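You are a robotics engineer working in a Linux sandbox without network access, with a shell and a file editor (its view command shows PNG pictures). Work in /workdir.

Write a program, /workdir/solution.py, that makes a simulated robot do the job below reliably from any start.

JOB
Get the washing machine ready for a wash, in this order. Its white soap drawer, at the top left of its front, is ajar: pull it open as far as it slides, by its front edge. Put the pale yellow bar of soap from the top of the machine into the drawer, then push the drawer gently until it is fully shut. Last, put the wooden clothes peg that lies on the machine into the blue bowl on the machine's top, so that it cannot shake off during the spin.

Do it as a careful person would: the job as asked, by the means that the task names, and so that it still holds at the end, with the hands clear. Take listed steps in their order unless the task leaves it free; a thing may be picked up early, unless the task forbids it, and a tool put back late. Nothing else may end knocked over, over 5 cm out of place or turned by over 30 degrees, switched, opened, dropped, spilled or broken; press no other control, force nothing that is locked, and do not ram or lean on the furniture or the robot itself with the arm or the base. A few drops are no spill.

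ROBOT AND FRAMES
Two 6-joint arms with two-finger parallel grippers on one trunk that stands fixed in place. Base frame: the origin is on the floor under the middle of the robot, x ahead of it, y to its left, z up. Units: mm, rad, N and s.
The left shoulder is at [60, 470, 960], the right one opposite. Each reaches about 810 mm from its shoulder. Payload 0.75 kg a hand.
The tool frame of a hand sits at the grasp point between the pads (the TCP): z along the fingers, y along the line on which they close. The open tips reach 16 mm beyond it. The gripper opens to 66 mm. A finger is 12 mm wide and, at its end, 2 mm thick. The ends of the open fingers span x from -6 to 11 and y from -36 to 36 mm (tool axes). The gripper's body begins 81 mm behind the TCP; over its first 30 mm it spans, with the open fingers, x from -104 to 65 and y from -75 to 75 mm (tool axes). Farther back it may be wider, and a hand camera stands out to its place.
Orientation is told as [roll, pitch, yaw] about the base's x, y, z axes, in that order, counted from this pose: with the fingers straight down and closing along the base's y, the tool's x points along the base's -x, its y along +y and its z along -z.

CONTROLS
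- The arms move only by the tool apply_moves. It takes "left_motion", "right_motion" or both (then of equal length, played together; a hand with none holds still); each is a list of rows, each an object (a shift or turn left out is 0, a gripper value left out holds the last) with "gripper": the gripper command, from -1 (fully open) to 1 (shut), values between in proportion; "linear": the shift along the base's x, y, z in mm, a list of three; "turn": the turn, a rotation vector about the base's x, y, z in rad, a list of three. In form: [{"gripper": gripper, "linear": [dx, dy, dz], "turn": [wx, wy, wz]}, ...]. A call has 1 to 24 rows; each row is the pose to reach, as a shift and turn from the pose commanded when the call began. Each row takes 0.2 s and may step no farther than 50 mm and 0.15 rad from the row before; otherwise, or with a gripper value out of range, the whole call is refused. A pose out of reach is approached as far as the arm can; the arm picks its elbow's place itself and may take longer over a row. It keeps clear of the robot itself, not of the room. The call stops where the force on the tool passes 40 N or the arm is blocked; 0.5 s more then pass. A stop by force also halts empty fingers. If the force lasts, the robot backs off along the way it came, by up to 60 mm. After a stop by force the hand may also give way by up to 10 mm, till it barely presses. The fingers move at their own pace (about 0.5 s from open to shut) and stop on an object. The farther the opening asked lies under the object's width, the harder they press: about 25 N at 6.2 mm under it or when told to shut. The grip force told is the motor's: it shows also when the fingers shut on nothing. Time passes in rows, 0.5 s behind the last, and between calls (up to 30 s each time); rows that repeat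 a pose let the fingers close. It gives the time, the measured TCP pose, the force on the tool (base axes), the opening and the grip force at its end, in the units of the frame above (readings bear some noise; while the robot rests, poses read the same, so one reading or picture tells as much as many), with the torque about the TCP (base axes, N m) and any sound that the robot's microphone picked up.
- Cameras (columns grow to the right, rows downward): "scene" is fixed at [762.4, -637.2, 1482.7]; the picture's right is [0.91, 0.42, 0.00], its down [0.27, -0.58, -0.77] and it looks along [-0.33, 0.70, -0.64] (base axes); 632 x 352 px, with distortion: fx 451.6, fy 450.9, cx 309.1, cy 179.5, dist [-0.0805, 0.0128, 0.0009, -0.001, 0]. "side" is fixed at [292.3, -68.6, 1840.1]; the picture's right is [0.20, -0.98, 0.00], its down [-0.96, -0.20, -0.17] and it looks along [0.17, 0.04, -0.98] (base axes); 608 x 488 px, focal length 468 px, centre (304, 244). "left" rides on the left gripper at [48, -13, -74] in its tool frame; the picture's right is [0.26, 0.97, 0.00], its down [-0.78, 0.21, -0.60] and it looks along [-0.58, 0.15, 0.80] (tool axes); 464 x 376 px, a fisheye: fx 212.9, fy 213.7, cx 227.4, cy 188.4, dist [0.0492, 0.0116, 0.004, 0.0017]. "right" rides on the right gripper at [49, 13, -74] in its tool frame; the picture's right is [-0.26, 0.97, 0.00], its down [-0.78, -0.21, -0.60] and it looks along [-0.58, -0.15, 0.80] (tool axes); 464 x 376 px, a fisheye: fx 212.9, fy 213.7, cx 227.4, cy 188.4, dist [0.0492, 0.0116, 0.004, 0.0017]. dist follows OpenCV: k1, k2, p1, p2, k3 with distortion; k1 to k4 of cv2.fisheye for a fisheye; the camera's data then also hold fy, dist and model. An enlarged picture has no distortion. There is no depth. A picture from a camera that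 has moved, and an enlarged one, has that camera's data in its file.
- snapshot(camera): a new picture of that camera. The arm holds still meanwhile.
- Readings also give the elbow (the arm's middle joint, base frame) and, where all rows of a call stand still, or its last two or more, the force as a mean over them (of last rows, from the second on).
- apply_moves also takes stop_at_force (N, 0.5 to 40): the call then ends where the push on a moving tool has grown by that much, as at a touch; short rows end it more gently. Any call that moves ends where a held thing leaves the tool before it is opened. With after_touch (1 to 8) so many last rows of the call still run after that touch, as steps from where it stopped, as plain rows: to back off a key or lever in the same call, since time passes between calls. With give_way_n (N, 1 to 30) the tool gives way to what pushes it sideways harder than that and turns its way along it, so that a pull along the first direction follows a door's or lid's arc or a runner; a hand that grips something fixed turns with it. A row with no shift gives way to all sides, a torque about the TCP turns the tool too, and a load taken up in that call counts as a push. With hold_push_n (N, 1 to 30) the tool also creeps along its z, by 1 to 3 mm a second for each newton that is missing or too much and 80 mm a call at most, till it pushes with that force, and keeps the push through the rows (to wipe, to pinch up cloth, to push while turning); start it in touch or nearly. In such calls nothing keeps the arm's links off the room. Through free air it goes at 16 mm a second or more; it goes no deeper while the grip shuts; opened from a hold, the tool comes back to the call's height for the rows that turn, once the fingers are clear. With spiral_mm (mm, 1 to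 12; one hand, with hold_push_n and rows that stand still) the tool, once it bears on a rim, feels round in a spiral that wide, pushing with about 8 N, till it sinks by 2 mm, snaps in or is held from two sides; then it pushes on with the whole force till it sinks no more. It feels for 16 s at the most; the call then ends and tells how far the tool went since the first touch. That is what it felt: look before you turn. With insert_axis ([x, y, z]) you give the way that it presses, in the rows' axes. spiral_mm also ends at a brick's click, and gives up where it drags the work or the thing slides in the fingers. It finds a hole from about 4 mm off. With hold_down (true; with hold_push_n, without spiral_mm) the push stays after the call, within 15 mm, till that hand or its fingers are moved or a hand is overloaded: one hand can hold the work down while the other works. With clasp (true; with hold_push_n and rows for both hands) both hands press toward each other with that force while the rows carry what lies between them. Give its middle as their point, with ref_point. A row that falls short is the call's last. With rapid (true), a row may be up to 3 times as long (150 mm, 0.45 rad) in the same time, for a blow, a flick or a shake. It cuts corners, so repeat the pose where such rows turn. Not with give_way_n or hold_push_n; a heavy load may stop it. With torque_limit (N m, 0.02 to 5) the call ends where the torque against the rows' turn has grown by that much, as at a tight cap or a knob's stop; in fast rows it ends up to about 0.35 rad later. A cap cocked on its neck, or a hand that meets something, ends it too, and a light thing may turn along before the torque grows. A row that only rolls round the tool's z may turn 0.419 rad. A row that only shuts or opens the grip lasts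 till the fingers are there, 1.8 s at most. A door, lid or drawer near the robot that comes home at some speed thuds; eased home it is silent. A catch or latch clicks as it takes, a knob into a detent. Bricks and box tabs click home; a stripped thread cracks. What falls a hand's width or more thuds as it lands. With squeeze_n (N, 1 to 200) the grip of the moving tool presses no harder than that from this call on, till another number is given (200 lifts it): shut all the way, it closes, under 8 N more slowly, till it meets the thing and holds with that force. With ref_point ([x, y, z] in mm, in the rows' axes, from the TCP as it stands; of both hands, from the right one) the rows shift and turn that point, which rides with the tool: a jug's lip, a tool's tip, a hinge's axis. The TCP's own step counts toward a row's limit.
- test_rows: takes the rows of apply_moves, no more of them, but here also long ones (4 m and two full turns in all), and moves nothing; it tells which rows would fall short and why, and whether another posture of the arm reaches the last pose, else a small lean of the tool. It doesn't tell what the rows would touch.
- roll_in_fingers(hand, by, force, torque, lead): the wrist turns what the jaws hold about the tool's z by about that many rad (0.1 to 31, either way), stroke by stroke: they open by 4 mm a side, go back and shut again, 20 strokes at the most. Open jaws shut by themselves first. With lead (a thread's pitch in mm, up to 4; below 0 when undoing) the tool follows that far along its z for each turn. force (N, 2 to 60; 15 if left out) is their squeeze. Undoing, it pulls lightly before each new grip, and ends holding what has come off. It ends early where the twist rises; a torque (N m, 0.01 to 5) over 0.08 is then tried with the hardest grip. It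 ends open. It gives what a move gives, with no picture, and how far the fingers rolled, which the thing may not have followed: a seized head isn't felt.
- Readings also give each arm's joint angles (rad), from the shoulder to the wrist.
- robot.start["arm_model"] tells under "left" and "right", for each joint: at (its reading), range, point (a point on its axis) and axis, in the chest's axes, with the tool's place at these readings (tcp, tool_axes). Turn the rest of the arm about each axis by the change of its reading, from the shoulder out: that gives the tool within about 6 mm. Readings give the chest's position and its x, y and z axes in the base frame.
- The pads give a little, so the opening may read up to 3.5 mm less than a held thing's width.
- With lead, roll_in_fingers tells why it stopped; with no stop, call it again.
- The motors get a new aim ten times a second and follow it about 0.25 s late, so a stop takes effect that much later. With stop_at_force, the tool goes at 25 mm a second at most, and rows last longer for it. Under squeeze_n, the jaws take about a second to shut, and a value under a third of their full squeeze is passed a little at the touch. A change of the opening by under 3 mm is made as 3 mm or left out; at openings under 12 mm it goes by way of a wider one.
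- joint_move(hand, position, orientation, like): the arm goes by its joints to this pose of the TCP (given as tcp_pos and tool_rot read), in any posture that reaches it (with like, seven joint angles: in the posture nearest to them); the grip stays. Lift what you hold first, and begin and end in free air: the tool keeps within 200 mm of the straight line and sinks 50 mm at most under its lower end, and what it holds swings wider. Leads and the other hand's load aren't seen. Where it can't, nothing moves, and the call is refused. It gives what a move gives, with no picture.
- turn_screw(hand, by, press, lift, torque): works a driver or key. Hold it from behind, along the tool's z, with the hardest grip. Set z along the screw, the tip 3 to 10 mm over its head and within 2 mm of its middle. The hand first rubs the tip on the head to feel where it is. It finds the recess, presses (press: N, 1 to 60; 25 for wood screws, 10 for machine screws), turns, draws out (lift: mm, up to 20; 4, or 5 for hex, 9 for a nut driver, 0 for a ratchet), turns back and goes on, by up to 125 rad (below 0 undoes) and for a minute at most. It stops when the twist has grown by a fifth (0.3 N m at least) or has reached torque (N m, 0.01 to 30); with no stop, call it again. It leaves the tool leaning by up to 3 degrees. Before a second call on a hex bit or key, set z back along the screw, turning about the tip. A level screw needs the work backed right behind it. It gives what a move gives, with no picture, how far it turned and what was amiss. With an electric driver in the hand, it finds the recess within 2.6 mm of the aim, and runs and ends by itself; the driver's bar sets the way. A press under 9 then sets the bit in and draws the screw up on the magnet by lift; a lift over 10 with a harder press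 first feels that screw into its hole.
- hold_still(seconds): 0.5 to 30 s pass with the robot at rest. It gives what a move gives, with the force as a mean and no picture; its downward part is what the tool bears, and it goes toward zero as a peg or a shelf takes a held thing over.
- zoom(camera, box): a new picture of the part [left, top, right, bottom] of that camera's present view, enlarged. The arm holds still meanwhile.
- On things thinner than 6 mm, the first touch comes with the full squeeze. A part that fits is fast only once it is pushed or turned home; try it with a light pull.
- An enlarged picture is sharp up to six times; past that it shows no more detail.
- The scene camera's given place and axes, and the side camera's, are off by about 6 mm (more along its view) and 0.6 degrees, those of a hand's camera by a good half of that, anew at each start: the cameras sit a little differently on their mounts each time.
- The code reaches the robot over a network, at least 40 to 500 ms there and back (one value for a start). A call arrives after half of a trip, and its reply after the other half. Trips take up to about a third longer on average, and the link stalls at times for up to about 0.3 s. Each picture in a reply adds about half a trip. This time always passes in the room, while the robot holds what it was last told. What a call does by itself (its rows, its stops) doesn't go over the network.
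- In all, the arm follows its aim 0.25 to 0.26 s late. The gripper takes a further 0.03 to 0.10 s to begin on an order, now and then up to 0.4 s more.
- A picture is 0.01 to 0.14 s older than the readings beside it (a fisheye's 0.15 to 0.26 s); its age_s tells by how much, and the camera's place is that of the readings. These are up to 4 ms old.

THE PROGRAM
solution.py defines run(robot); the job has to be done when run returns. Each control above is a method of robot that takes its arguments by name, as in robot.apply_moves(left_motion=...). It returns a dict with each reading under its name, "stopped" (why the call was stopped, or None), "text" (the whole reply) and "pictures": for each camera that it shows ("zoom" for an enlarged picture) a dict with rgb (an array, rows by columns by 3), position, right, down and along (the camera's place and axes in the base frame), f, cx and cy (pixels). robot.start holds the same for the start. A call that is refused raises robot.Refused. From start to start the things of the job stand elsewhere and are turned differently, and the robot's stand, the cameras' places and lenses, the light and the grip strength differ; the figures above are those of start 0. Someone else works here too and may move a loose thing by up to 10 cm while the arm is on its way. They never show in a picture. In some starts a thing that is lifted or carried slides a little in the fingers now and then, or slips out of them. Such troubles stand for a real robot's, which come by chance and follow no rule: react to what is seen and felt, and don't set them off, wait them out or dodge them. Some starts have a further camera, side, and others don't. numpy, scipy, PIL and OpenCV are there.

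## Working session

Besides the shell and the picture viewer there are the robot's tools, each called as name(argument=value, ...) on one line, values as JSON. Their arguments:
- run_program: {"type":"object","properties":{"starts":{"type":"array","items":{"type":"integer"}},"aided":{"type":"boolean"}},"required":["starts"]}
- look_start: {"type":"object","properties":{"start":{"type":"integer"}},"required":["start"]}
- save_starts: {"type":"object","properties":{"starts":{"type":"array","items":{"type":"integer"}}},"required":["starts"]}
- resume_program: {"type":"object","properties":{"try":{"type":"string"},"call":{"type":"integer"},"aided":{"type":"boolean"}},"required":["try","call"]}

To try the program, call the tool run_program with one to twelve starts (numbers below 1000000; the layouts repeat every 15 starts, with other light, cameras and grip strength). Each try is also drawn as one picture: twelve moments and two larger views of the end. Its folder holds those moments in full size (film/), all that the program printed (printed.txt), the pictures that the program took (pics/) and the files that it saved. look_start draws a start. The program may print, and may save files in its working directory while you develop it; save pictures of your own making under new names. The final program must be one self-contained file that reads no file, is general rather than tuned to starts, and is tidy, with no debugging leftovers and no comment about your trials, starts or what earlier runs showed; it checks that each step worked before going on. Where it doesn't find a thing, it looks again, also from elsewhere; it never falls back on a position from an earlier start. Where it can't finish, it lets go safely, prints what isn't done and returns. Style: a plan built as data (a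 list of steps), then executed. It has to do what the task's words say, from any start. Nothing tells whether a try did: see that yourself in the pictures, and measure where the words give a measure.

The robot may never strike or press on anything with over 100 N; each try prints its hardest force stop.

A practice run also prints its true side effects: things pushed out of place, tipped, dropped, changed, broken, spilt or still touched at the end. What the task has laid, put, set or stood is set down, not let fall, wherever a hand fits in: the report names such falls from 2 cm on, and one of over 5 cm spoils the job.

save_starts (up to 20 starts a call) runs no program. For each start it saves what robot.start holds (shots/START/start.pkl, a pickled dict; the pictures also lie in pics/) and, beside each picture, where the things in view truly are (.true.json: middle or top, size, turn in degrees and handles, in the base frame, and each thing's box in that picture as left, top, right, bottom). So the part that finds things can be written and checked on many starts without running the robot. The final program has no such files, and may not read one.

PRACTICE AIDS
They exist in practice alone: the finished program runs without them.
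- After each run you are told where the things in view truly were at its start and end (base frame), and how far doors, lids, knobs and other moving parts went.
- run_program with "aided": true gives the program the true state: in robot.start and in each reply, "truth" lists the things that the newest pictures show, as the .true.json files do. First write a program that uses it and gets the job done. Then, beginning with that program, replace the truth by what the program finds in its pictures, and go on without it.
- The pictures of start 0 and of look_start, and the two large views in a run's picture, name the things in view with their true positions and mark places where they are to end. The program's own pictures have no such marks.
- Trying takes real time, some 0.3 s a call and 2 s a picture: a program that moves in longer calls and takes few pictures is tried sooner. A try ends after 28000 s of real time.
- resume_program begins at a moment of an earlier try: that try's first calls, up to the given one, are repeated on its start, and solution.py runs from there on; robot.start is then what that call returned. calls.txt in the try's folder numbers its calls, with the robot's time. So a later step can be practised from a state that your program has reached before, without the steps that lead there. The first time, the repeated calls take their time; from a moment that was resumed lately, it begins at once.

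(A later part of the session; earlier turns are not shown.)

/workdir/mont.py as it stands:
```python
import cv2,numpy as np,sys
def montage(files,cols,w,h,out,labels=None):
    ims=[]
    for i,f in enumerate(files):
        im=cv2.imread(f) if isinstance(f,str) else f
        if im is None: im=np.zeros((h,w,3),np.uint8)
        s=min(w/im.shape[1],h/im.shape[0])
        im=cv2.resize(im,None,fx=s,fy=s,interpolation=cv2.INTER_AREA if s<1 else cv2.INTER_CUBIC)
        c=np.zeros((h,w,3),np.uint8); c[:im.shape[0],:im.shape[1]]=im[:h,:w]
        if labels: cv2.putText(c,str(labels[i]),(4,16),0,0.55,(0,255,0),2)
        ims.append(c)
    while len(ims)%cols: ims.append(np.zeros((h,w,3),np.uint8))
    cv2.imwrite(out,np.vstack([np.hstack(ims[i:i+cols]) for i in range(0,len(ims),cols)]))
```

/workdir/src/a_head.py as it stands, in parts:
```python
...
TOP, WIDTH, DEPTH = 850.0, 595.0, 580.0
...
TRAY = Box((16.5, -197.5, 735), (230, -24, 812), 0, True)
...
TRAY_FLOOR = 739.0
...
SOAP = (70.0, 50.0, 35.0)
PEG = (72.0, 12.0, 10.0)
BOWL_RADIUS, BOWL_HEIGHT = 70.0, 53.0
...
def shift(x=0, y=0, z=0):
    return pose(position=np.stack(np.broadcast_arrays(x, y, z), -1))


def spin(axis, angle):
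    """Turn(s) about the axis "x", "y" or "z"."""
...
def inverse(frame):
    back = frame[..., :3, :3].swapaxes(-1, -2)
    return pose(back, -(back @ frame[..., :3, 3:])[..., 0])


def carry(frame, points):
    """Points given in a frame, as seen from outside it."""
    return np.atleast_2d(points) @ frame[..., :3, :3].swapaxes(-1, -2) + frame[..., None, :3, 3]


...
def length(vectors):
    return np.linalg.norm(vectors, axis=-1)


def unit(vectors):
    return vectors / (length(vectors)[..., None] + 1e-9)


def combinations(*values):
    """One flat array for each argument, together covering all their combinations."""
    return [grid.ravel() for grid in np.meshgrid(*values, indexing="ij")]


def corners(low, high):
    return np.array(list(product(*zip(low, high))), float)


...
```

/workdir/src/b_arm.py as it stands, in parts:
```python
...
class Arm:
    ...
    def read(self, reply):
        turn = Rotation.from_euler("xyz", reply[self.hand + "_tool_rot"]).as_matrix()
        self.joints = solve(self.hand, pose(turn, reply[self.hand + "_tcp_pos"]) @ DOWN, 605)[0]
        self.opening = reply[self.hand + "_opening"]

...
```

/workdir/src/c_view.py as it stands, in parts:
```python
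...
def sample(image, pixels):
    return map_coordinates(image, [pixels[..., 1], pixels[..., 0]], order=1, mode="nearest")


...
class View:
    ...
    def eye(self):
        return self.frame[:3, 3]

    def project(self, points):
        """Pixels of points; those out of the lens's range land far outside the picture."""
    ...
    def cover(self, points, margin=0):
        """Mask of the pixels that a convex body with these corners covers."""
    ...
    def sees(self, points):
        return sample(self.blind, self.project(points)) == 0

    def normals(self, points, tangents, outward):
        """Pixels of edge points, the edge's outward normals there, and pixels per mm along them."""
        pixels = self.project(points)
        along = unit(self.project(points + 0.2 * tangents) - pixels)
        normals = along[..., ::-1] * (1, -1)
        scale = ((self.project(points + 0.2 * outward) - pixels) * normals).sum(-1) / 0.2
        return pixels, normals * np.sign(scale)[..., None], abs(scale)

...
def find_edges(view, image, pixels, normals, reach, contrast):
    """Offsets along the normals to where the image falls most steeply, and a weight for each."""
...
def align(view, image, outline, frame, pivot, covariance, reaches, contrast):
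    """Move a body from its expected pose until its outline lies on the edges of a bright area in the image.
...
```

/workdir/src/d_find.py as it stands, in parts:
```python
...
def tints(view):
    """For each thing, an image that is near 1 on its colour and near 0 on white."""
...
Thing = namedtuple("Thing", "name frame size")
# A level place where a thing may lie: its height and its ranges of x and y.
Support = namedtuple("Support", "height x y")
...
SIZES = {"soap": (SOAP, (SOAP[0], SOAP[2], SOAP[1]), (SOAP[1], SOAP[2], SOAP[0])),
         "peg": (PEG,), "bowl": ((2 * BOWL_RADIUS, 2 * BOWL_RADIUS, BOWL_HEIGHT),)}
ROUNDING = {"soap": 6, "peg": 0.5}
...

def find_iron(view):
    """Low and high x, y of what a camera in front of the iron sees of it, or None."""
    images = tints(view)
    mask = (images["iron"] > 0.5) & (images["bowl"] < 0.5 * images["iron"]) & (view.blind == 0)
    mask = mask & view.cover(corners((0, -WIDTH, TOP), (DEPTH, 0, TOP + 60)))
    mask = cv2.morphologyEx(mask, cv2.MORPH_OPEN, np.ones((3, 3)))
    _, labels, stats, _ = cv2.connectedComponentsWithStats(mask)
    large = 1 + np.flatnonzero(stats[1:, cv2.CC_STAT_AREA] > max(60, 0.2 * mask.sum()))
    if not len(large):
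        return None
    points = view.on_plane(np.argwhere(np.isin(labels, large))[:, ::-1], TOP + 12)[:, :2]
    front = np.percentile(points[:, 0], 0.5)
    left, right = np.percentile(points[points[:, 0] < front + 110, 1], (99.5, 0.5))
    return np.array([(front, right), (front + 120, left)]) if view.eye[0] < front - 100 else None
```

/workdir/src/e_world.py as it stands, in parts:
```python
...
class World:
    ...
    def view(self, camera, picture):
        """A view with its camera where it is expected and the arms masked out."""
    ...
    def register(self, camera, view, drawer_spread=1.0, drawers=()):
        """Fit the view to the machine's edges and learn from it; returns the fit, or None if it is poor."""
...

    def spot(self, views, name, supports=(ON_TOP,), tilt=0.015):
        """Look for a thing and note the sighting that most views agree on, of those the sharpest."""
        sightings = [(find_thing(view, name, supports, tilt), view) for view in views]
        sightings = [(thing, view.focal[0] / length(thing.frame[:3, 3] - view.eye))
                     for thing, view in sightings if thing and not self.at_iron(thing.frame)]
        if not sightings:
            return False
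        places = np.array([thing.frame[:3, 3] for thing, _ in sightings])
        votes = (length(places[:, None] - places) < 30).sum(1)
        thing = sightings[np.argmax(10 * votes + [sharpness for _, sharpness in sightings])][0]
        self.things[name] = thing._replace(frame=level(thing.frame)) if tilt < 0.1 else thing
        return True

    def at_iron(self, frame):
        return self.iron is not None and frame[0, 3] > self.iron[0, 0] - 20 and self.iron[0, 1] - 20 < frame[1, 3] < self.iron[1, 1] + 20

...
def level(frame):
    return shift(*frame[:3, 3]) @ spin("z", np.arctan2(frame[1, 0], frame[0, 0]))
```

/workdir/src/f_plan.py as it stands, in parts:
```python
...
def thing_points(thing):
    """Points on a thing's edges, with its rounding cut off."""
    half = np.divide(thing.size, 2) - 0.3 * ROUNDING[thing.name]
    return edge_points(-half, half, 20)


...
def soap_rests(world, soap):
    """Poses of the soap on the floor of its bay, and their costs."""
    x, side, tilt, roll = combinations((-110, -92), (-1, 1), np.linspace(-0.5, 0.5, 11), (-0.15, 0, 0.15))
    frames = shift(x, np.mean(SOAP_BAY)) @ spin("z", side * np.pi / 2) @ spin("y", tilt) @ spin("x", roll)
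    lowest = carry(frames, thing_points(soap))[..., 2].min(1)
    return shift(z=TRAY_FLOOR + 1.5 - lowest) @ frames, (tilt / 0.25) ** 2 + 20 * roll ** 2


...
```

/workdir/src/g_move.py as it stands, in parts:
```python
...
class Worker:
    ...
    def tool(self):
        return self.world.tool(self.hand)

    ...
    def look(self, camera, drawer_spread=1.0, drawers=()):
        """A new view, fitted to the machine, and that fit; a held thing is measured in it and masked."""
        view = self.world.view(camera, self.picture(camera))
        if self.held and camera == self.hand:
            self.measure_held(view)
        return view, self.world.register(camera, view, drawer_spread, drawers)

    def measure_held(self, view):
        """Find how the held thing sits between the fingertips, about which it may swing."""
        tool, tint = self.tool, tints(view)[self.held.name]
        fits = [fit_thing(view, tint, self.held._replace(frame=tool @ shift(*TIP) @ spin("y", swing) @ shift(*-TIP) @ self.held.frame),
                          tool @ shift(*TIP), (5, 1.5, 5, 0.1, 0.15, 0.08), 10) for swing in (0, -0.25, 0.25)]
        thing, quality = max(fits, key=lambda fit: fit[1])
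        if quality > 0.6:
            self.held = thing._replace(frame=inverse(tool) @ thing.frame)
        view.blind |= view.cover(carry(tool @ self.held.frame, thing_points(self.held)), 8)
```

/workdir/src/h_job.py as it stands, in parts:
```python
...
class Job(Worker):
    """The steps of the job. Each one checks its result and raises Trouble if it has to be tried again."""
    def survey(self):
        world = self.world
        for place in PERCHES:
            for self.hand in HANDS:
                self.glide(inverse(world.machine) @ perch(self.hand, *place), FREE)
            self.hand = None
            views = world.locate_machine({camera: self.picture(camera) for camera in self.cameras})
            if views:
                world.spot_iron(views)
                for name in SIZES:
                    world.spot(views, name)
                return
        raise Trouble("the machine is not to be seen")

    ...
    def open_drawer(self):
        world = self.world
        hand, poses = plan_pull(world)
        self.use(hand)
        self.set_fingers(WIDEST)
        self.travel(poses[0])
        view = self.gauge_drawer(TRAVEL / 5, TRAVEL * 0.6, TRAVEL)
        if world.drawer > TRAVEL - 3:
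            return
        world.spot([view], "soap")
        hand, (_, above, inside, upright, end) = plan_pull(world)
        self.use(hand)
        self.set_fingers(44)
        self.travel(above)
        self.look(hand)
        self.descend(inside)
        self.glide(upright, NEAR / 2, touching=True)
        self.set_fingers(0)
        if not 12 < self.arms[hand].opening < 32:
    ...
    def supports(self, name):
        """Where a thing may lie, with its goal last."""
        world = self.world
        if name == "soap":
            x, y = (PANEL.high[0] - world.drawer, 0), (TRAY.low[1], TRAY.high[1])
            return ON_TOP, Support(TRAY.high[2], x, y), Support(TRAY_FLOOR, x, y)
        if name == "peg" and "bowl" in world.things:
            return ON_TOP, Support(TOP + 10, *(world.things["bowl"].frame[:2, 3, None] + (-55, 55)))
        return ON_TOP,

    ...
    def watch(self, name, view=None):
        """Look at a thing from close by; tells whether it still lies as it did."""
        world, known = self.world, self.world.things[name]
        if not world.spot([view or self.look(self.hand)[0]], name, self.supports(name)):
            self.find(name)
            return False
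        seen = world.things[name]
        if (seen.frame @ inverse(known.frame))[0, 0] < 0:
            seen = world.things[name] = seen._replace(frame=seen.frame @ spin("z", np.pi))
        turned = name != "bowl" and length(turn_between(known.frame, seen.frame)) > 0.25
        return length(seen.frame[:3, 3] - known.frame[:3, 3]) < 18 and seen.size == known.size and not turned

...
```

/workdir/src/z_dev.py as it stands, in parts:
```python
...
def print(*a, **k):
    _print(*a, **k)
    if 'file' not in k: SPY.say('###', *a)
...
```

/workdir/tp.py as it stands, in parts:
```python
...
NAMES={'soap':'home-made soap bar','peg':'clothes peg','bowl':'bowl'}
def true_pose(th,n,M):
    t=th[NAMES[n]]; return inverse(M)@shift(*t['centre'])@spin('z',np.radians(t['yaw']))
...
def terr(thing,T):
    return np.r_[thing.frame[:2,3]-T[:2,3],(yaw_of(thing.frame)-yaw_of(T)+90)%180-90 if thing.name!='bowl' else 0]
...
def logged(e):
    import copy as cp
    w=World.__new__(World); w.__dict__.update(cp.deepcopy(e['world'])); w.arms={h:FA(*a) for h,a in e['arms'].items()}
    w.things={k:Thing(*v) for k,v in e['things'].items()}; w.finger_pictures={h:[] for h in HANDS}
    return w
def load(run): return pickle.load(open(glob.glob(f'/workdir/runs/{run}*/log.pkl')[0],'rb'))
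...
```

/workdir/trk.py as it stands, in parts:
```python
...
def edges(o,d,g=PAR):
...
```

```bash
cd /workdir && ./dv 014_start3 28 75 'glide|grip'; echo; ./dv 014_start5 28 70 'glide|grip'
```

```text
[28] look left 111/136 sl 37/39 ch [1.5 0.5 -0.8] [0.2 -0.4 0.1] d 199.0/200.0
[28] ### done: pull the soap drawer fully open
[28] PICK soap left cost 2.5 turn 0 y-0.00 l0.60 r-0.18 [0. 0. 1.]
[29] travel left [60.5 -79.5 947.9] y0.39 l0.60 r-0.18 miss [1.2 0.9 1.5] span 551
[30] look left 86/91 sl 0/0 ch [-0.4 -2.3 -1.3] [-0.5 0.2 -0.] d 200.0/200.0
[30] spot soap 1 [84.1, -126.8, 874.4]), (70.0, 35.0, 50.0), 'err [-6.9 17.7 6.4] -2 tilt 0')
[30] PICK soap left cost 3.2 turn -5 y-0.00 l0.75 r-0.18 [0. 0. 1.]
[31] travel left [27. -129. 939.8] y0.31 l0.75 r-0.18 miss [2.1 1.4 2.9] span 548
[32] look left 79/91 sl 0/0 ch [-0.7 0.2 -1.5] [-0. -0.1 0.1] d 200.0/200.0
[32] spot soap 1 [76.4, -173.4, 866.2]), S, 'err [-4.6 0.1 -0.8] -3 tilt 0')
[32] PICK soap right cost 4.6 turn 0 y0.00 l0.90 r0.00 [-9. 0. -4.7]
[33] travel left [-173.5 190.1 1164.2] y-0.75 l0.60 r0.00 miss [-1.9 -3.7 0.6] span 402
[34] travel right [7.3 -200.2 917.8] y0.37 l0.90 r-0.00 miss [1.1 -3.1 0.2] span 474
[35] look right 83/97 sl 0/0 ch [6.3 -0.6 1.1] [-0.1 -0.1 -0.3] d 200.0/200.0
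[35] spot soap 1 [78.1, -174.9, 868.]), S, 'err [-2.9 -1.4 1.] 1 tilt 0')
[37] look right 60/65 sl 0/0 ch [-2.3 -2.8 1.6] [-0.1 -0.2 0.] d 200.0/200.0
[37] spot soap 1 [79.1, -172.6, 867.4]), S, 'err [-1.9 0.9 0.4] -0 tilt 0')
[42] look right 25/26 sl 0/0 ch [-0.7 -0.9 1.3] [-0.2 -0.1 -0.1] d 200.0/200.0
[42] held y-0.03 l1.10 r0.02 [-6.9 0. -1.] err [-3.1 2.1 -6.1] 0 tilt 0
[42] REST False [45. -75. 867.5] tilt 0 y0.36 l1.10 r0.02
[43] travel right [27. -82.3 907.] y0.36 l1.10 r0.02 miss [-0.3 -2.3 -1.] span 559
[44] look right 25/32 sl 0/0 ch [-0.5 1.1 -0.4] [0.1 0.1 -0.1] d 200.0/200.0
[44] held y-0.03 l1.12 r0.01 [-6.9 -0. -0.6] err [-1.3 1.9 -5.6] -0 tilt 11
[44] REST False [45. -75. 867.5] tilt 0 y0.37 l1.12 r0.01
[49] look right 53/75 sl 0/0 ch [0.1 0.6 -0.1] [0.1 0. -0.1] d 200.0/200.0
[49] spot soap 1 [47.8, -73.4, 866.4]), S, 'err [-1.2 1.1 -0.6] -0 tilt 0')
[49] PICK soap left cost 1.5 turn 180 y0.00 l-0.15 r0.18 [0. 0. -3.8]
[50] travel right [-175.7 -519. 1164.2] y0.74 l0.60 r-0.00 miss [-0.1 2.3 1.8] span 405
[52] travel left [27.1 -65.1 945.8] y-2.77 l-0.15 r0.18 miss [-0.2 0.9 -3.2] span 557
[53] look left 85/101 sl 23/23 ch [1.9 2.2 2.7] [0. -0.9 -0.] d 199.8/200.0
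[53] spot soap 1 NOT FOUND
[54] look scene NOFIT d 199.8/200.0
[55] look right 124/128 sl 37/39 ch [-1.8 -1.5 0.5] [0. 0.5 0.1] d 199.8/200.0
[56] look left 86/101 sl 23/23 ch [-0.1 0.2 0.3] [0. -0.1 -0.] d 199.6/200.0
[57] look side 68/73 sl 14/18 ch [-0. -0.1 0.2] [-0. 0. 0.] d 199.9/200.0
[57] spot soap 3 [49.4, -81. , 875.]), (70.0, 35.0, 50.0), 'err [0.4 -6.5 8.] -2 tilt 0')
[57] PICK soap left cost 0.9 turn 180 y0.00 l-0.15 r0.18 [0. 0. -0.]
[58] travel left [28.8 -72.1 958.1] y-2.79 l-0.15 r0.18 miss [0.3 0.5 -0.5] span 565
[59] look left 86/101 sl 24/24 ch [-0.1 -0.1 0.2] [-0. -0.1 -0.1] d 199.8/200.0
[59] spot soap 1 [48.9, -65.9, 885.3]), (50.0, 35.0, 70.0), 'err [-0.1 8.6 18.3] -3 tilt 0')
[59] PICK soap left cost 0.2 turn 0 y0.00 l0.45 r0.00 [0. 0. 11.1]
[61] travel left [16.6 -76.9 975.4] y0.33 l0.45 r0.00 miss [1.4 0.8 4.] span 568
[62] look left 87/93 sl 0/0 ch [-1.9 -0.2 -2.7] [-0.1 0.7 -0.1] d 199.8/200.0
[62] spot soap 1 [45.1, -75.2, 866.6]), S, 'err [-3.9 -0.7 -0.4] -0 tilt 0')
[62] PICK soap left cost 1.4 turn 180 y0.00 l-0.15 r0.18 [0. 0. -3.8]
[64] travel left [24.3 -66.9 946.] y-2.76 l-0.15 r0.18 miss [-1.6 -0.3 -3.9] span 554
[65] look left 87/101 sl 23/23 ch [1.6 1.3 1.1] [0.2 -0.5 0.1] d 199.7/200.0
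[65] spot soap 1 NOT FOUND
[66] look scene NOFIT d 199.7/200.0
[67] look right 121/127 sl 35/39 ch [0. 0.5 -0.8] [-0.2 0.3 0.1] d 199.6/200.0
[68] look left 87/101 sl 23/23 ch [0.1 -0.2 0.4] [0. -0. 0.] d 199.5/200.0
[69] look side 68/73 sl 14/18 ch [-0. -0. 0.2] [-0. 0. 0.] d 199.8/200.0
[69] spot soap 3 [47.4, -65.1, 885.2]), (50.0, 35.0, 70.0), 'err [-1.6 9.4 18.2] -1 tilt 0')
[69] PICK soap left cost 0.3 turn 0 y0.00 l0.45 r0.00 [0. 0. 11.1]
[71] travel left [15.5 -77.4 975.4] y0.37 l0.45 r0.00 miss [-0.8 0.4 0.5] span 571
[72] look left 87/93 sl 0/0 ch [-1.4 -0.1 -2.4] [-0.2 0.5 -0.1] d 199.8/200.0
[72] spot soap 1 [45.2, -75.4, 866.6]), S, 'err [-3.8 -0.9 -0.4] -0 tilt 0')
[72] ### put the soap into the drawer: the soap did not get to its place
[74] look scene NOFIT d 199.8/200.0
[75] look right 122/128 sl 36/39 ch [0.2 0.4 -0.4] [-0.1 0.2 0.] d 199.6/200.0

[28] travel left [-119.3 -71.8 923.9] y-1.57 l0.02 r0.07 miss [0. -0.2 0.] span 494
[29] look left 111/138 sl 37/38 ch [0.6 0.2 0.6] [0.3 -0.1 0.2] d 199.3/200.0
[29] ### done: pull the soap drawer fully open
[29] PICK soap right cost 4.6 turn 0 y0.00 l0.75 r0.18 [-9. 0. -2.8]
[30] travel left [-173.6 190.7 1164.9] y-0.75 l0.60 r0.00 miss [-1.2 -1.1 3.1] span 405
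[31] travel right [98.9 -242.1 929.] y0.13 l0.75 r0.18 miss [-0. -0.8 0.4] span 524
[32] look right 27/27 sl 0/0 ch [-0.9 5. 5.8] [-0.1 -0.7 0.6] d 200.0/200.0
[32] spot soap 1 [153.6, -214.1, 866.1]), S, 'err [-9.4 4.4 -0.9] 1 tilt 0')
[34] look right 27/27 sl 0/0 ch [0.1 0.1 0.2] [-0.1 -0.1 0.1] d 200.0/200.0
[34] spot soap 1 [153.4, -214. , 866.4]), S, 'err [-9.6 4.5 -0.6] 0 tilt 0')
[39] look right 24/24 sl 0/0 ch [0.1 0.2 0.3] [0. -0.1 0.] d 200.0/200.0
[39] held y-0.01 l0.75 r0.10 [-9.1 0.6 -3.4] err [-10. 4.8 -1.1] -1 tilt 3
[39] REST False [45. -75. 867.5] tilt 0 y0.78 l0.75 r0.10
[40] travel right [33.5 -87.9 908.3] y0.78 l0.75 r0.10 miss [-0.5 0.6 -1.6] span 579
[41] look right 39/39 sl 0/0 ch [-7.7 8.8 -5.9] [0.2 0.4 0.1] d 200.0/200.0
[41] held y-0.01 l0.74 r0.10 [-8.6 0.9 -3.4] err [-2.9 -4.6 3.] -0 tilt 0
[41] REST False [45. -75. 867.5] tilt 0 y0.78 l0.74 r0.10
[47] look right 48/65 sl 0/0 ch [0.1 0.5 -0.7] [-0.2 -0.2 0.2] d 200.0/200.0
[47] spot soap 1 NOT FOUND
[48] look scene 44/48 sl 11/11 ch [-0.2 0.2 0.1] [0. 0. -0.] d 200.0/200.0
[49] look right 45/63 sl 0/0 ch [-0.2 -0.2 -1.1] [-0.3 0.1 0.1] d 200.0/200.0
[50] look left 34/49 sl 20/32 ch [0.4 0.1 -1.2] [0. 0.3 0.2] d 199.7/200.0
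[51] look side 33/35 sl 0/0 ch [0. -0. 0.1] [0. -0. 0.] d 199.7/200.0
[51] spot soap 4 [44.2, -73.1, 869.6]), S, 'err [-3.8 -5.6 2.6] -0 tilt 0')
[51] PICK soap left cost 1.5 turn 180 y0.00 l-0.00 r0.18 [0. 0. -4.4]
[52] travel right [-175.7 -517.9 1164.8] y0.74 l0.60 r0.00 miss [-0.5 -1.1 -2.9] span 400
[53] travel left [30.7 -65. 949.7] y-2.34 l-0.00 r0.18 miss [0.8 -2. -3.7] span 573
[54] look left 106/128 sl 8/8 ch [2.1 0.1 1.8] [-0.3 -0.7 -0.4] d 199.7/200.0
[54] spot soap 1 [44.1, -55.1, 885.1]), (50.0, 35.0, 70.0), 'err [-3.9 12.4 18.1] 1 tilt 0')
[54] PICK soap left cost 0.6 turn 180 y0.00 l-0.15 r0.18 [0. 0. 5.]
[55] travel left [21.8 -56.3 973.2] y-2.33 l-0.15 r0.18 miss [1.5 1.9 1.6] span 568
[56] look left 100/118 sl 11/11 ch [-0.9 -0.1 -0.1] [-0.2 -0.1 -0.1] d 199.7/200.0
[56] spot soap 1 [44.6, -68.7, 866.7]), S, 'err [-3.4 -1.2 -0.3] 3 tilt 0')
[56] PICK soap left cost 1.4 turn 180 y0.00 l-0.00 r0.18 [0. 0. -4.4]
[57] travel left [30.6 -61.3 946.8] y-2.29 l-0.00 r0.18 miss [-0. -0.5 2.5] span 568
[58] look left 124/141 sl 7/7 ch [0.5 0.9 -0.5] [-0.2 -0.2 0.1] d 199.7/200.0
[58] spot soap 1 [43.2, -54. , 884.6]), (50.0, 35.0, 70.0), 'err [-4.8 13.5 17.6] -1 tilt 0')
[58] PICK soap left cost 0.6 turn 180 y0.00 l-0.00 r0.18 [0. 0. 4.3]
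[59] travel left [29.8 -45.7 973.5] y-2.35 l-0.00 r0.18 miss [-0.3 0.9 -1.7] span 567
[60] look left 104/131 sl 9/9 ch [-0. -0.3 -0.1] [-0.1 -0.2 -0.] d 199.7/200.0
[60] spot soap 1 [43.8, -68.7, 866.8]), S, 'err [-4.2 -1.2 -0.2] 2 tilt 0')
[60] PICK soap left cost 1.3 turn 180 y0.00 l-0.00 r0.18 [0. 0. -4.4]
[61] travel left [29.9 -61.1 947.] y-2.30 l-0.00 r0.18 miss [0.7 0.7 0.4] span 566
[62] look left 121/140 sl 7/7 ch [-0.3 0.5 0.2] [-0.1 0. 0.1] d 199.7/200.0
[62] spot soap 1 NOT FOUND
[63] look scene 36/37 sl 6/6 ch [-0.1 0.1 0.1] [0. 0. -0.] d 199.7/200.0
[64] look right 129/134 sl 39/40 ch [-3.9 -4. 4.4] [-0.5 0.8 -0.5] d 199.9/200.0
[65] look left 121/139 sl 7/7 ch [-0. 0.2 0.2] [-0.1 0. 0.] d 199.9/200.0
[66] look side 51/57 sl 12/16 ch [-0. -0. 0.1] [-0. 0. 0.] d 200.0/200.0
[66] spot soap 4 [41.1, -71.7, 867.8]), S, 'err [-6.9 -4.2 0.8] 3 tilt 0')
[66] PICK soap left cost 1.3 turn 180 y0.00 l-0.00 r0.18 [0. 0. -4.4]
[67] travel left [27.1 -64.3 947.9] y-2.29 l-0.00 r0.18 miss [-0.6 0.2 0.7] span 566
[68] look left 115/134 sl 7/7 ch [-0.2 -0. -0.3] [0. -0.1 -0.] d 200.0/200.0
[68] spot soap 1 [42.9, -54.2, 885.1]), (50.0, 35.0, 70.0), 'err [-5.1 13.3 18.1] -1 tilt 0')
[68] PICK soap left cost 0.6 turn 0 y0.00 l-0.00 r-0.18 [0. 0. 4.3]
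[70] travel left [34.5 -40.9 974.] y0.79 l-0.00 r-0.18 miss [-0.6 -0.2 -3.8] span 567
```

```bash
cd /workdir && cat >> tp.py <<'E'
def prep(e):
    w=logged(e); v=w.view(e['camera'],e['picture'])
    b=v.blind.copy()
    if e['held'] and e['camera']==e['hand']:
        t=Thing(*e['held']); v.blind|=v.cover(carry(w.tool(e['hand'])@t.frame,thing_points(t)),8)
    f=w.register(e['camera'],v,2); v.blind=b
    return w,v,f
def crop_thing(e,name,half=110,z=2):
    w,v,f=prep(e); T=true_pose(e['truth'],name,e['M']); u=v.project(T[:3,3][None])[0].astype(int)
    t=np.clip(tints(v)[name]*170,0,255).astype(np.uint8)
    a=np.ascontiguousarray(v.rgb.astype(np.uint8)[:,:,::-1]); b=cv2.cvtColor(t,cv2.COLOR_GRAY2BGR); b[v.blind>0,0]=120
    u=np.clip(u,0,[v.rgb.shape[1],v.rgb.shape[0]])
    cut=lambda im: np.pad(im,((half,half),(half,half),(0,0)))[u[1]:u[1]+2*half,u[0]:u[0]+2*half]
    return np.vstack([cut(a),cut(b)])
E
python3 -c "
exec(open('tp.py').read())
ims=[];lab=[]
for run,ns in (('014_start3',(30,42,53,59,62)),('014_start5',(47,54,62))):
    for e in load(run):
        if e['n'] in ns: ims.append(crop_thing(e,'soap')); lab.append(e['n'])
montage(ims,8,220,440,'view/a.png',lab)
ims=[];lab=[]
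for run,ns in (('014_start0',(112,115,120,124,125,134,137,144,162)),('013',(85,88,95,98,107))):
    for e in load(run):
        if e['n'] in ns: ims.append(crop_thing(e,'peg',60)); lab.append(e['n'])
montage(ims,7,251,480,'view/b.png',lab)
cv2.imwrite('view/a.png',np.vstack([cv2.imread('view/a.png')[:,:1757],cv2.imread('view/b.png')]))
"; for r in 1 3 5; do grep -B3 -A1 click runs/014_start$r/dev.txt | cut -c1-120 | sed 's/  */ /g'; done
```

```text
[92 t218] glide r [ -26.3 -107. 818.5] miss [0.7 1.8 1. ] T F [-10.9 -16.6 4.6]
[93 t219] glide r [ -22.3 -107. 818.5] miss [0.2 1.4 1.6] T F [-11.5 -17. 3.2]
[94 t221] glide r [ -18.3 -107. 818.5] miss [0.5 1.5 1.6] T F [-12.4 -17.2 3.8]
[95 t223] None ['heard: click'] {'heard': 'click'}
[95 t223] glide r [ -14.3 -107. 818.5] miss [1. 1.6 1.4] T F [-15.1 -22.8 5.1]
[280 t514] glide l [ -18.3 -107. 818.5] miss [ 2.1 3.4 -0.7] T F [-10.6 12.6 2.4]
[281 t515] glide l [ -14.3 -107. 818.5] miss [ 3.5 3.4 -0.6] T F [-13.7 16.2 3.9]
[282 t516] glide l [ -10.3 -107. 818.5] miss [ 6. 4.2 -0. ] T F [-19.2 19.6 5.1]
[283 t518] None ['heard: click'] {'heard': 'click'}
[283 t518] glide l [ -6.3 -107. 818.5] miss [7.7 4.7 0.1] T F [-21.1 21.1 6.1]
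[155 t345] glide l [ -14.3 -107. 818.5] miss [4. 2.5 0.6] T F [-13.8 15.9 1.8]
[156 t347] glide l [ -10.3 -107. 818.5] miss [5.4 3.2 0.6] T F [-19.7 18.6 5. ]
[157 t348] glide l [ -6.3 -107. 818.5] miss [8.9 3.2 0.7] T F [-22.6 19.9 4.7]
[158 t350] None ['heard: click'] {'heard': 'click'}
[158 t350] glide l [ -2.3 -107. 818.5] miss [10.2 3.7 1.2] T F [-26.4 24.5 6.4]
```

View /workdir/view/a.png

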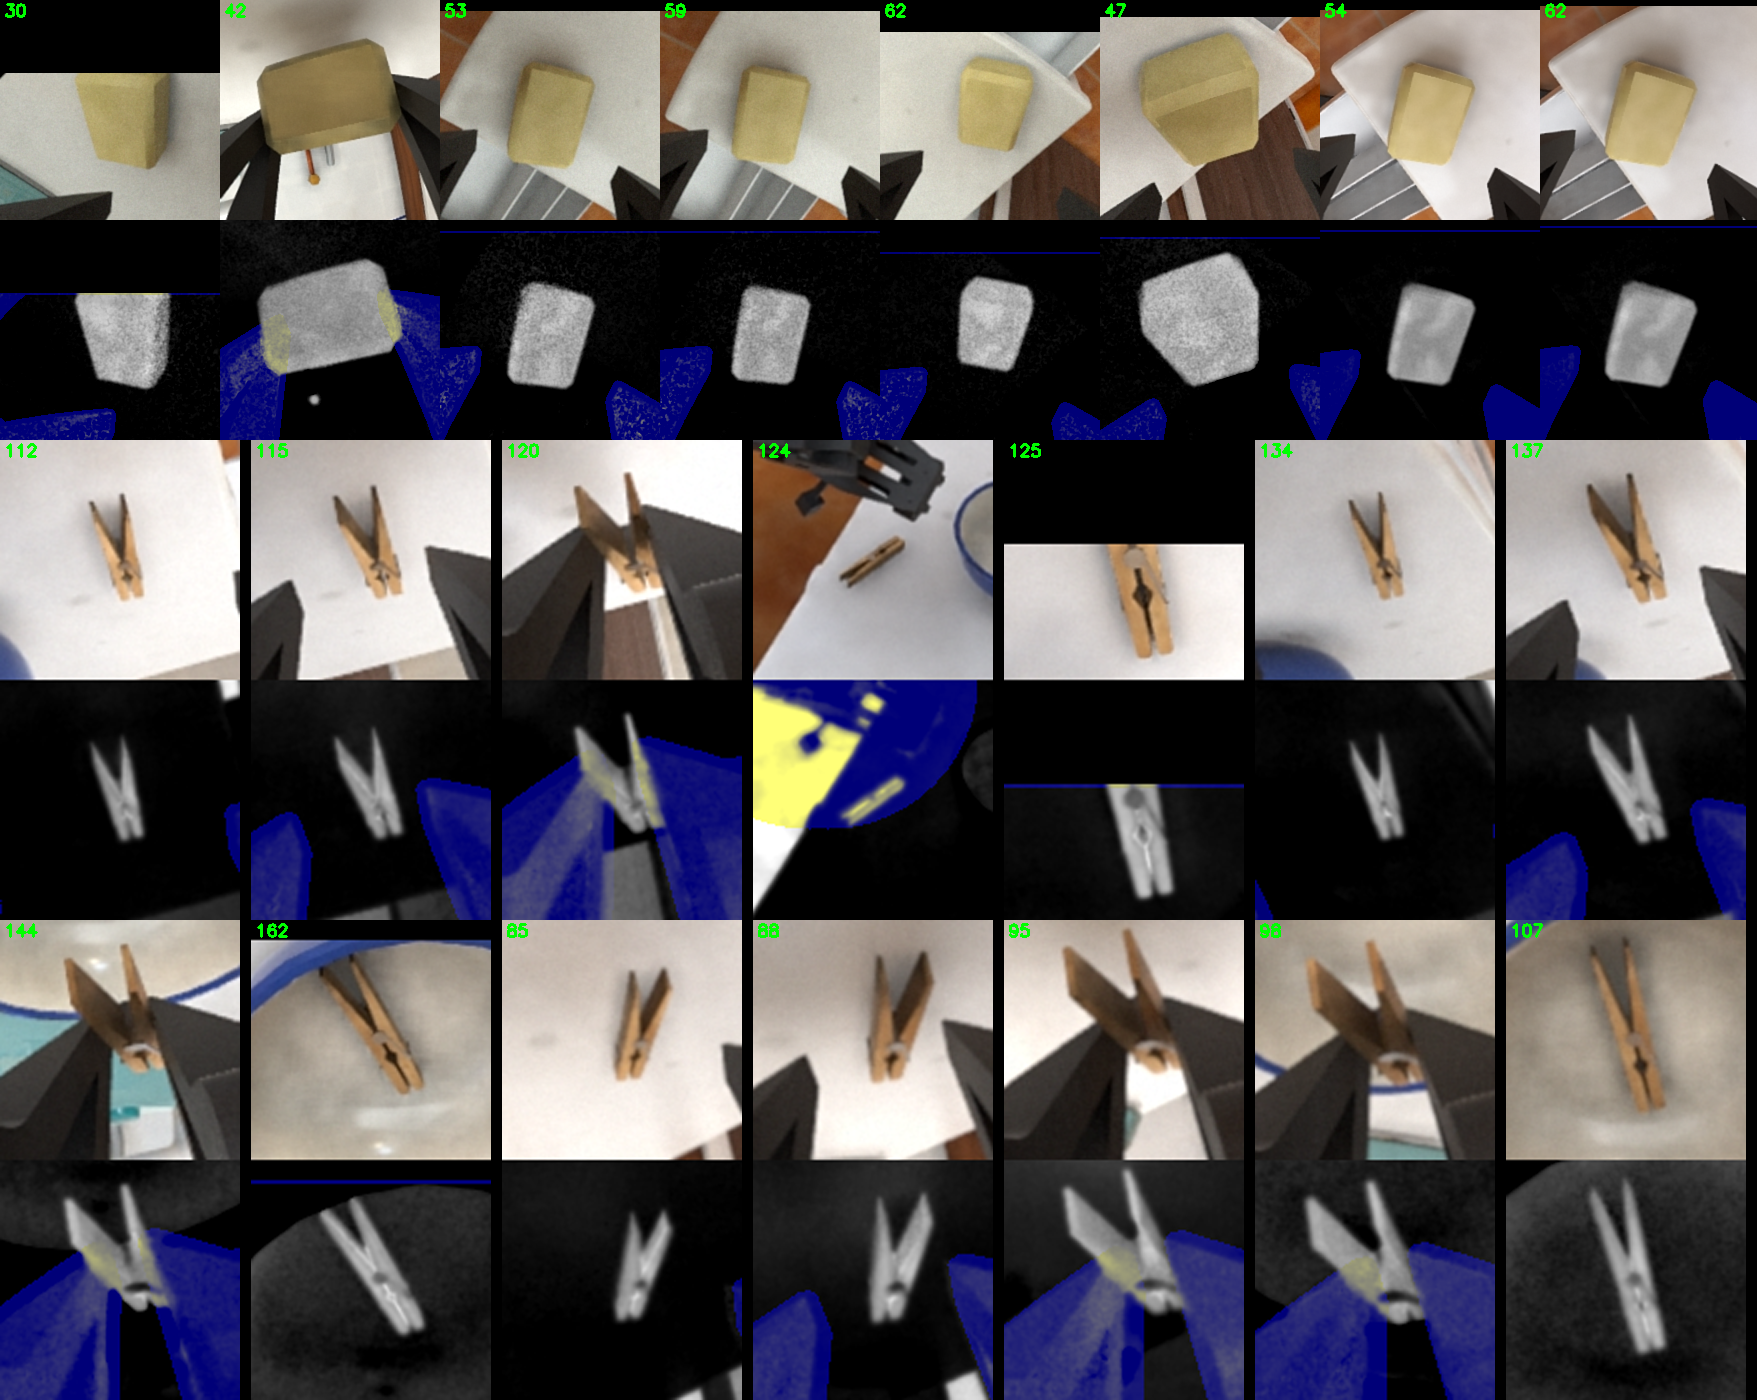

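```bash
cd /workdir && cat > cal.py <<'E'
exec(open('tp.py').read())
from scipy.optimize import least_squares, minimize
def hull_outline(vertices, eye):
    rays = vertices - eye
    axis = unit(rays.mean(0)); across = unit(np.cross(axis, rays[0]))
    flat = rays @ np.transpose([across, np.cross(axis, across)]) / (rays @ axis)[:, None]
    loop = vertices[cv2.convexHull(flat.astype(np.float32), returnPoints=False).ravel()]
    parts=[]
    for a, b in zip(loop, np.roll(loop, -1, 0)):
        normal = unit(np.cross(b - a, a - eye)); normal*=np.sign(normal @ (a-vertices.mean(0)))
        n=1+int(length(b-a)/3)
        parts += [np.r_[a+(b-a)*(i+.5)/n, unit(b-a), normal] for i in range(n)]
    return np.split(np.array(parts),3,axis=1)
def soap_v(p):
    half=np.array(p[:3])/2
    return np.vstack([corners(-(half-p[3]*(1-a)),half-p[3]*(1-a)) for a in np.eye(3)])
def peg_v(p):
    return np.vstack([corners((x,-w/2,-p[3]/2),(x,w/2,p[3]/2))[:4] for x,w in ((-p[0]/2,p[1]),(p[0]/2,p[2]))])
name=sys.argv[1]; D=[]
for run in sys.argv[2:]:
    for e in load(run):
        if e['camera']!=e['hand'] or e['held'] or NAMES[name] not in e['truth']: continue
        T=true_pose(e['truth'],name,e['M']); w=logged(e); eye=(w.tool(e['hand'])@w.mount[e['hand']])[:3,3]
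        if length(T[:3,3]-eye)>210 or not 850<T[2,3]<(870 if name=='soap' else 858): continue
        w,v,f=prep(e)
        if not f or not v.sees(carry(T,corners(-np.array(SIZES[name][0])/2,np.array(SIZES[name][0])/2))).all(): continue
        T[2,3]=TOP+SIZES[name][0][2]/2; t=tints(v)[name]
        if name=='peg':
            m=((t>.45)&(v.cover(carry(T,corners((-55,-22,-5),(55,22,5))))>0)&(v.blind==0)); n,l,st,_=cv2.connectedComponentsWithStats(m.astype(np.uint8))
            if n<2: continue
            m=l==1+st[1:,4].argmax(); h=np.zeros(m.shape,np.uint8); cv2.fillConvexPoly(h,cv2.convexHull(np.argwhere(m)[:,::-1].astype(np.int32)),1); t=cv2.GaussianBlur(h.astype(np.float32),(0,0),.8)
        D.append((v,t,T,e['truth'][NAMES[name]]['tilt']))
D=D[::max(1,len(D)//24)]; print(len(D))
def score(p,sz=2.5,full=False):
    V=(soap_v if name=='soap' else peg_v)(p); R=[]
    for v,t,T,tl in D:
        o=lambda eye,_: (*(x:=hull_outline(V,eye)),np.zeros(len(x[0])))
        f=align(v,t,o,T,shift(*T[:3,3]),np.diag(np.square([8,8,sz,.015,.015,.2,1])),(20,14,9,5,3,3),.1)
        P,Tn,O,_=o(carry(inverse(f.frame),v.eye)[0],0); Rm=f.frame[:3,:3].T
        px,nr,sc=v.normals(carry(f.frame,P),Tn@Rm,O@Rm); off,wt=find_edges(v,t,px,nr,4,.1)
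        R.append([*f.change[:3],f.found.mean(),np.mean(np.minimum(abs(off/sc),2)[wt>0])])
    R=np.array(R); return np.r_[R.mean(0),R[:,:3].std(0)]
np.set_printoptions(precision=2)
for p in ([(70,50,35,c) for c in (3,4,5,6)]+[(68,48,35,4),(69,49,35,4),(69,49,34,4),(70,49,35,4.5)] if name=='soap' else [(72,12,12,10),(72,12,9,10),(72,9,12,10),(70,12,10,10),(70,10,12,10),(70,12,12,9),(68,12,12,9)]):
    print(p,score(p),flush=True)
E
(OMP_NUM_THREADS=1 python3 cal.py soap 013 014_start0 014_start1 014_start3 014_start5 > o1.txt 2>&1 & OMP_NUM_THREADS=1 python3 cal.py peg 013 014_start0 014_start1 014_start3 014_start5 > o2.txt 2>&1; wait); cat o1.txt o2.txt
```

```text
27
(70, 50, 35, 3) [-2.91 -1.59 -5.55  0.85  0.5   1.29  1.37  1.92]
(70, 50, 35, 4) [-3.34 -1.52 -4.65  0.93  0.36  0.91  1.27  1.97]
(70, 50, 35, 5) [-3.7  -1.39 -3.49  0.97  0.29  0.7   1.42  1.98]
(70, 50, 35, 6) [-4.06 -1.23 -2.04  0.96  0.31  0.84  1.79  1.9 ]
(68, 48, 35, 4) [-4.16 -0.81 -1.22  0.97  0.32  0.8   1.77  1.64]
(69, 49, 35, 4) [-3.76 -1.16 -2.96  0.95  0.32  0.58  1.38  1.82]
(69, 49, 34, 4) [-3.92 -1.16 -2.43  0.96  0.31  0.71  1.48  1.85]
(70, 49, 35, 4.5) [-3.8  -1.24 -3.07  0.96  0.33  0.71  1.43  1.97]
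23
(72, 12, 12, 10) [-1.82  0.89 -0.19  0.86  0.36  2.57  2.8   1.7 ]
(72, 12, 9, 10) [-2.67  0.46  0.67  0.69  0.56  2.25  2.3   1.02]
(72, 9, 12, 10) [-2.66  0.46 -0.    0.66  0.59  2.45  2.28  1.28]
(70, 12, 10, 10) [-3.02  0.48  0.67  0.78  0.5   2.4   2.59  1.42]
(70, 10, 12, 10) [-3.19  0.29  0.31  0.76  0.53  2.36  2.35  1.46]
(70, 12, 12, 9) [-3.    0.57  0.38  0.91  0.32  2.38  2.63  1.83]
(68, 12, 12, 9) [-3.32 -0.    0.5   0.89  0.31  2.92  2.4   1.29]
```

```bash
cd /workdir && python3 - <<'E'
p='src/d_find.py'; s=open(p).read()
a=s.index('# A level place where'); b=s.index('def find_iron')
s=s[:a]+'''# A place where a thing may lie: its height, its ranges of x and y, and how much the thing may tilt there.
Support = namedtuple("Support", "height x y tilt")
ON_TOP = Support(TOP, (0, 460), (-WIDTH, 0), 0.015)
SIZES = {"soap": (SOAP, (SOAP[0], SOAP[2], SOAP[1]), (SOAP[1], SOAP[2], SOAP[0])),
         "peg": (PEG,), "bowl": ((2 * BOWL_RADIUS, 2 * BOWL_RADIUS, BOWL_HEIGHT),)}
CHAMFER = {"soap": 5, "peg": 0}


def ring(radius, height, count):
    angles = np.linspace(0, 2 * np.pi, count, endpoint=False)
    return np.stack([radius * np.cos(angles), radius * np.sin(angles), np.full(count, height)], 1)


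def vertices(thing):
    """Corners of the soap or the peg in its own frame."""
    halves = np.divide(thing.size, 2) - 0.4 - CHAMFER[thing.name] * (1 - np.eye(3))
    return np.unique(np.vstack([corners(-half, half) for half in halves]), axis=0)


def hull_outline(points, eye):
    """Points, tangents and outward normals of a convex body's silhouette."""
    rays = points - eye
    axis = unit(rays.mean(0))
    across = unit(np.cross(axis, rays[0]))
    flat = rays @ np.transpose([across, np.cross(axis, across)]) / (rays @ axis)[:, None]
    loop = points[cv2.convexHull(flat.astype(np.float32), returnPoints=False).ravel()]
    parts = []
    for start, end in zip(loop, np.roll(loop, -1, 0)):
        normal, count = unit(np.cross(end - start, start - eye)), 1 + int(length(end - start) / 3)
        parts += [np.r_[start + (end - start) * (i + 0.5) / count, unit(end - start), normal * np.sign(normal @ start)]
                  for i in range(count)]
    return np.split(np.array(parts), 3, axis=1)


def thing_outline(thing):
    """The outline function of a thing; for the bowl, the line where its white inside meets the blue rim."""
    def outline(eye, _):
        if thing.name == "bowl":
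            points = ring(BOWL_RADIUS - 4.5, BOWL_HEIGHT / 2 - 2.5, 60)
            tangents = unit(np.cross((0, 0, 1), points))
            outward = unit(np.cross(tangents, points - eye))
            outward *= -np.sign((outward * points * (1, 1, 0)).sum(1))[:, None]
        else:
            points, tangents, outward = hull_outline(vertices(thing), eye)
        return points, tangents, outward, np.zeros(len(points))
    return outline


def probes(name, size):
    """Points that show the thing's colour from any side, and points around it that do not."""
    if name == "bowl":
        return ring(BOWL_RADIUS - 2, BOWL_HEIGHT / 2 - 2, 20), ring(BOWL_RADIUS - 22, BOWL_HEIGHT / 2 - 2, 8)
    if name == "peg":
        return (np.stack(combinations(np.linspace(-32, 32, 7), (-3.5, 3.5), (1,)), 1),
                np.stack(combinations(np.linspace(-28, 28, 4), (-19, 19), (0,)), 1))
    half = np.divide(size, 2)
    return (np.stack(combinations(*(np.array([-1, 0, 1]) * (reach - 4) for reach in half)), 1),
            np.stack(combinations((-half[0] - 30, half[0] + 30), (-half[1] - 30, half[1] + 30), (0,)), 1))


def fill_fork(view, tint, peg):
    """The tint with the gap between the legs of this peg filled in."""
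    near = view.cover(carry(peg.frame, corners((-52, -14, -5), (52, 14, 5))), 1)
    mask = ((tint > 0.45) & (near > 0) & (view.blind == 0)).astype(np.uint8)
    if mask.sum() < 150:
        return tint
    _, labels, stats, _ = cv2.connectedComponentsWithStats(mask)
    large = 1 + np.flatnonzero(stats[1:, cv2.CC_STAT_AREA] > 0.15 * mask.sum())
    if len(large):
        cv2.fillConvexPoly(mask, cv2.convexHull(np.argwhere(np.isin(labels, large))[:, ::-1].astype(np.int32)), 1)
    return cv2.GaussianBlur(mask.astype(np.float32), (0, 0), 0.8)


def fit_thing(view, tint, thing, pivot, spread, reach):
    """Refine a thing's pose on its edges; returns it and a mark from 0 to 1 for how well they were found."""
    pixels = np.clip(reach * view.focal[0] / length(thing.frame[:3, 3] - view.eye), 3, 30)
    reaches = [max(3, int(pixels * share)) for share in (1, 0.7, 0.5, 0.3, 0, 0)]
    fit = align(view, tint, thing_outline(thing), thing.frame, pivot, np.diag(np.square([*spread, 1])), reaches, 0.1)
    return thing._replace(frame=fit.frame), fit.found.mean() * min(0.55 + fit.seen / 2, 1) if fit.seen > 0.35 else 0


def find_thing(view, name, size, supports):
    """The thing as it lies on one of the supports and a mark for the fit, which is 0 if it is not seen."""
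    images, fits = tints(view), [(None, 0)]
    tint = others = images[name]
    if name == "peg":
        # Floor, furniture and shaded sides of things are brown, too: it has to lie on white.
        ground = view.cover(corners((1, 2 - WIDTH, TOP), (DEPTH, -2, TOP + 4)))
        for z, x, y, _ in supports[1:]:
            ground |= view.cover(corners(*zip(x, y, (z, z + 20))))
        view, others = copy(view), np.max(list(images.values()), 0)
        view.blind = view.blind | (cv2.erode(ground, np.ones((3, 3))) == 0)
    own, others = (np.where(view.blind > 0, 0.25, np.minimum(cv2.dilate(image, np.ones((2, 2))), 1)) for image in (tint, others))
    seeds = cv2.dilate(tint * (view.blind == 0), np.ones((7, 7)))
    yaws = np.zeros(1) if name == "bowl" else np.radians(np.arange(0, 180, 9))
    for support in supports:
        x, y = combinations(*(np.arange(low + 4, high - 3, 4) for low, high in (support.x, support.y)))
        centres = np.stack([x, y, np.full(x.shape, support.height + size[2] / 2)], 1)
        if name != "bowl":
            strength = sample(seeds, view.project(centres))
            centres = centres[np.argsort(-strength)[:min(1500, (strength > 0.35).sum())]]
        if not len(centres):
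            continue
        inside, around = (sample(image, view.project(centres[:, None, None] + carry(spin("z", yaws), points))).mean(-1)
                          for image, points in zip((own, others), probes(name, size)))
        score = inside - 0.8 * around
        for _ in range(3):
            place, turn = np.unravel_index(score.argmax(), score.shape)
            if score[place, turn] < 0.25:
                break
            guess = Thing(name, shift(*centres[place]) @ spin("z", yaws[turn]), size)
            spread = (8, 8, 2 + 20 * support.tilt, support.tilt, support.tilt, 0.25)
            fits.append(fit_thing(view, fill_fork(view, tint, guess) if name == "peg" else tint, guess,
                                  shift(*centres[place]), spread, 11))
            if fits[-1][1] > 0.85:
                break
            score[np.ix_(length(centres - centres[place]) < 25, np.cos(2 * (yaws - yaws[turn])) > 0.5)] = 0
    thing, quality = max(fits, key=lambda fit: fit[1])
    return thing, quality * (quality > 0.55)


'''+s[b:]
open(p,'w').write(s)

p='src/e_world.py'; s=open(p).read()
a=s.index('    def spot('); b=s.index('    def at_iron')
s=s[:a]+'''    def spot(self, views, name, supports=(ON_TOP,), sizes=None):
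        """Look for a thing and note the sighting that the views agree on best, of those the sharpest."""
        sightings = [(*find_thing(view, name, size, supports), view) for view in views for size in sizes or SIZES[name]]
        sightings = [sighting for sighting in sightings if sighting[1] and not self.at_iron(sighting[0].frame)]

        def backing(sighting):
            thing, _, view = sighting
            agreed = sum(quality for other, quality, _ in sightings
                         if other.size == thing.size and length((other.frame - thing.frame)[:3, 3]) < 22)
            return agreed + 0.4 * (thing.size == SOAP) + 0.05 * view.focal[0] / length(thing.frame[:3, 3] - view.eye)

        if sightings:
            thing = max(sightings, key=backing)[0]
            self.things[name] = thing._replace(frame=level(thing.frame)) if thing.frame[2, 2] > 0.995 else thing
        return bool(sightings)

'''+s[b:]
open(p,'w').write(s)

p='src/f_plan.py'; s=open(p).read()
s=s.replace('''    """Points on a thing's edges, with its rounding cut off."""
    half = np.divide(thing.size, 2) - 0.3 * ROUNDING[thing.name]''','''    """Points on a thing's edges."""
    half = np.divide(thing.size, 2) - 0.5 * CHAMFER[thing.name]''')
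s=s.replace('''    lowest = carry(frames, thing_points(soap))[..., 2].min(1)
    return shift(z=TRAY_FLOOR + 1.5 - lowest)''','''    lowest = carry(frames, vertices(soap))[..., 2].min(1)
    return shift(z=TRAY_FLOOR - lowest)''')
open(p,'w').write(s)

p='src/g_move.py'; s=open(p).read()
s=s.replace("carry(tool @ self.held.frame, thing_points(self.held)), 8)","carry(tool @ self.held.frame, vertices(self.held)), 8)")
open(p,'w').write(s)

p='src/h_job.py'; s=open(p).read()
s=s.replace("Support(TRAY.high[2], x, y), Support(TRAY_FLOOR, x, y)","Support(TRAY.high[2], x, y, 0.1), Support(TRAY_FLOOR, x, y, 0.15)")
s=s.replace("Support(TOP + 10, *(world.things[\"bowl\"].frame[:2, 3, None] + (-55, 55)))","Support(TOP + 10, *(world.things[\"bowl\"].frame[:2, 3, None] + (-45, 45)), 0.15)")
s=s.replace('''        if not world.spot([view or self.look(self.hand)[0]], name, self.supports(name)):''','''        x, y = known.frame[:2, 3, None] + (-130, 130)
        nearby = [support._replace(x=np.clip(support.x, *x), y=np.clip(support.y, *y)) for support in self.supports(name)]
        if not world.spot([view or self.look(self.hand)[0]], name, nearby, [known.size]):''')
s=s.replace('''        world.spot([view], "soap")
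''','''        world.spot([view], "soap", sizes=[SOAP])
''').replace("world.spot(views, name)\n","world.spot(views, name, sizes=SIZES[name][:1])\n")
open(p,'w').write(s)
E
cat > t6.py <<'E'
exec(open('tp.py').read())
name=sys.argv[1]; good=[];bad=[];miss=[];ims=[];lab=[]
for run in sys.argv[2:]:
    for e in load(run):
        if e['camera']!=e['hand'] or (e['held'] and e['held'][0]==name) or NAMES[name] not in e['truth']: continue
        T=true_pose(e['truth'],name,e['M']); w=logged(e); eye=(w.tool(e['hand'])@w.mount[e['hand']])[:3,3]
        if length(T[:3,3]-eye)>240 or (name=='soap' and T[2,3]<800 and w.drawer<150): continue
        w,v,f=prep(e)
        if not v.sees(T[:3,3][None]).all(): continue
        class J: world=w
        sup=Job.supports(J,name); t,q=find_thing(v,name,SIZES[name][0],sup)
        if q and length((t.frame-T)[:3,3])<16: good.append([*(t.frame-T)[:3,3],terr(t,T)[2],q])
        else:
            (bad if q else miss).append((run[4:],e['n'])); ims.append(crop_thing(e,name,80)); lab.append(f"{run[9:]}:{e['n']} {q:.1f}")
good=np.array(good); print(name,len(good),good.mean(0),good.std(0),abs(good).max(0),'bad',bad,'miss',miss)
if ims: montage(ims[:16],8,160,320,f'view/{name}.png',lab)
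E
R="013 014_start0 014_start1 014_start3 014_start5"; (OMP_NUM_THREADS=1 python3 t6.py soap $R > o1.txt 2>&1 & (OMP_NUM_THREADS=1 python3 t6.py peg $R; OMP_NUM_THREADS=1 python3 t6.py bowl $R) > o2.txt 2>&1; wait); cat o1.txt o2.txt
```

```text
soap 113 [-4.  -0.7 -1.3 -0.   1. ] [1.5 2.  1.7 0.4 0. ] [12.4 11.2  6.   1.2  1. ] bad [] miss [('start0', 11), ('start1', 49), ('start1', 52), ('start3', 8)]
peg 28 [-4.2 -1.   0.8 -0.2  0.8] [4.  2.7 0.9 1.4 0.1] [11.6  8.   3.5  4.7  1. ] bad [('start3', 35), ('start3', 37), ('start3', 42), ('start3', 293)] miss [('', 107), ('start1', 41)]
bowl 13 [-3.7  0.2  0.   0.   0.9] [1.6 1.6 1.  0.  0.1] [7.1 2.8 2.1 0.  1. ] bad [('start1', 36)] miss [('', 85)]
```

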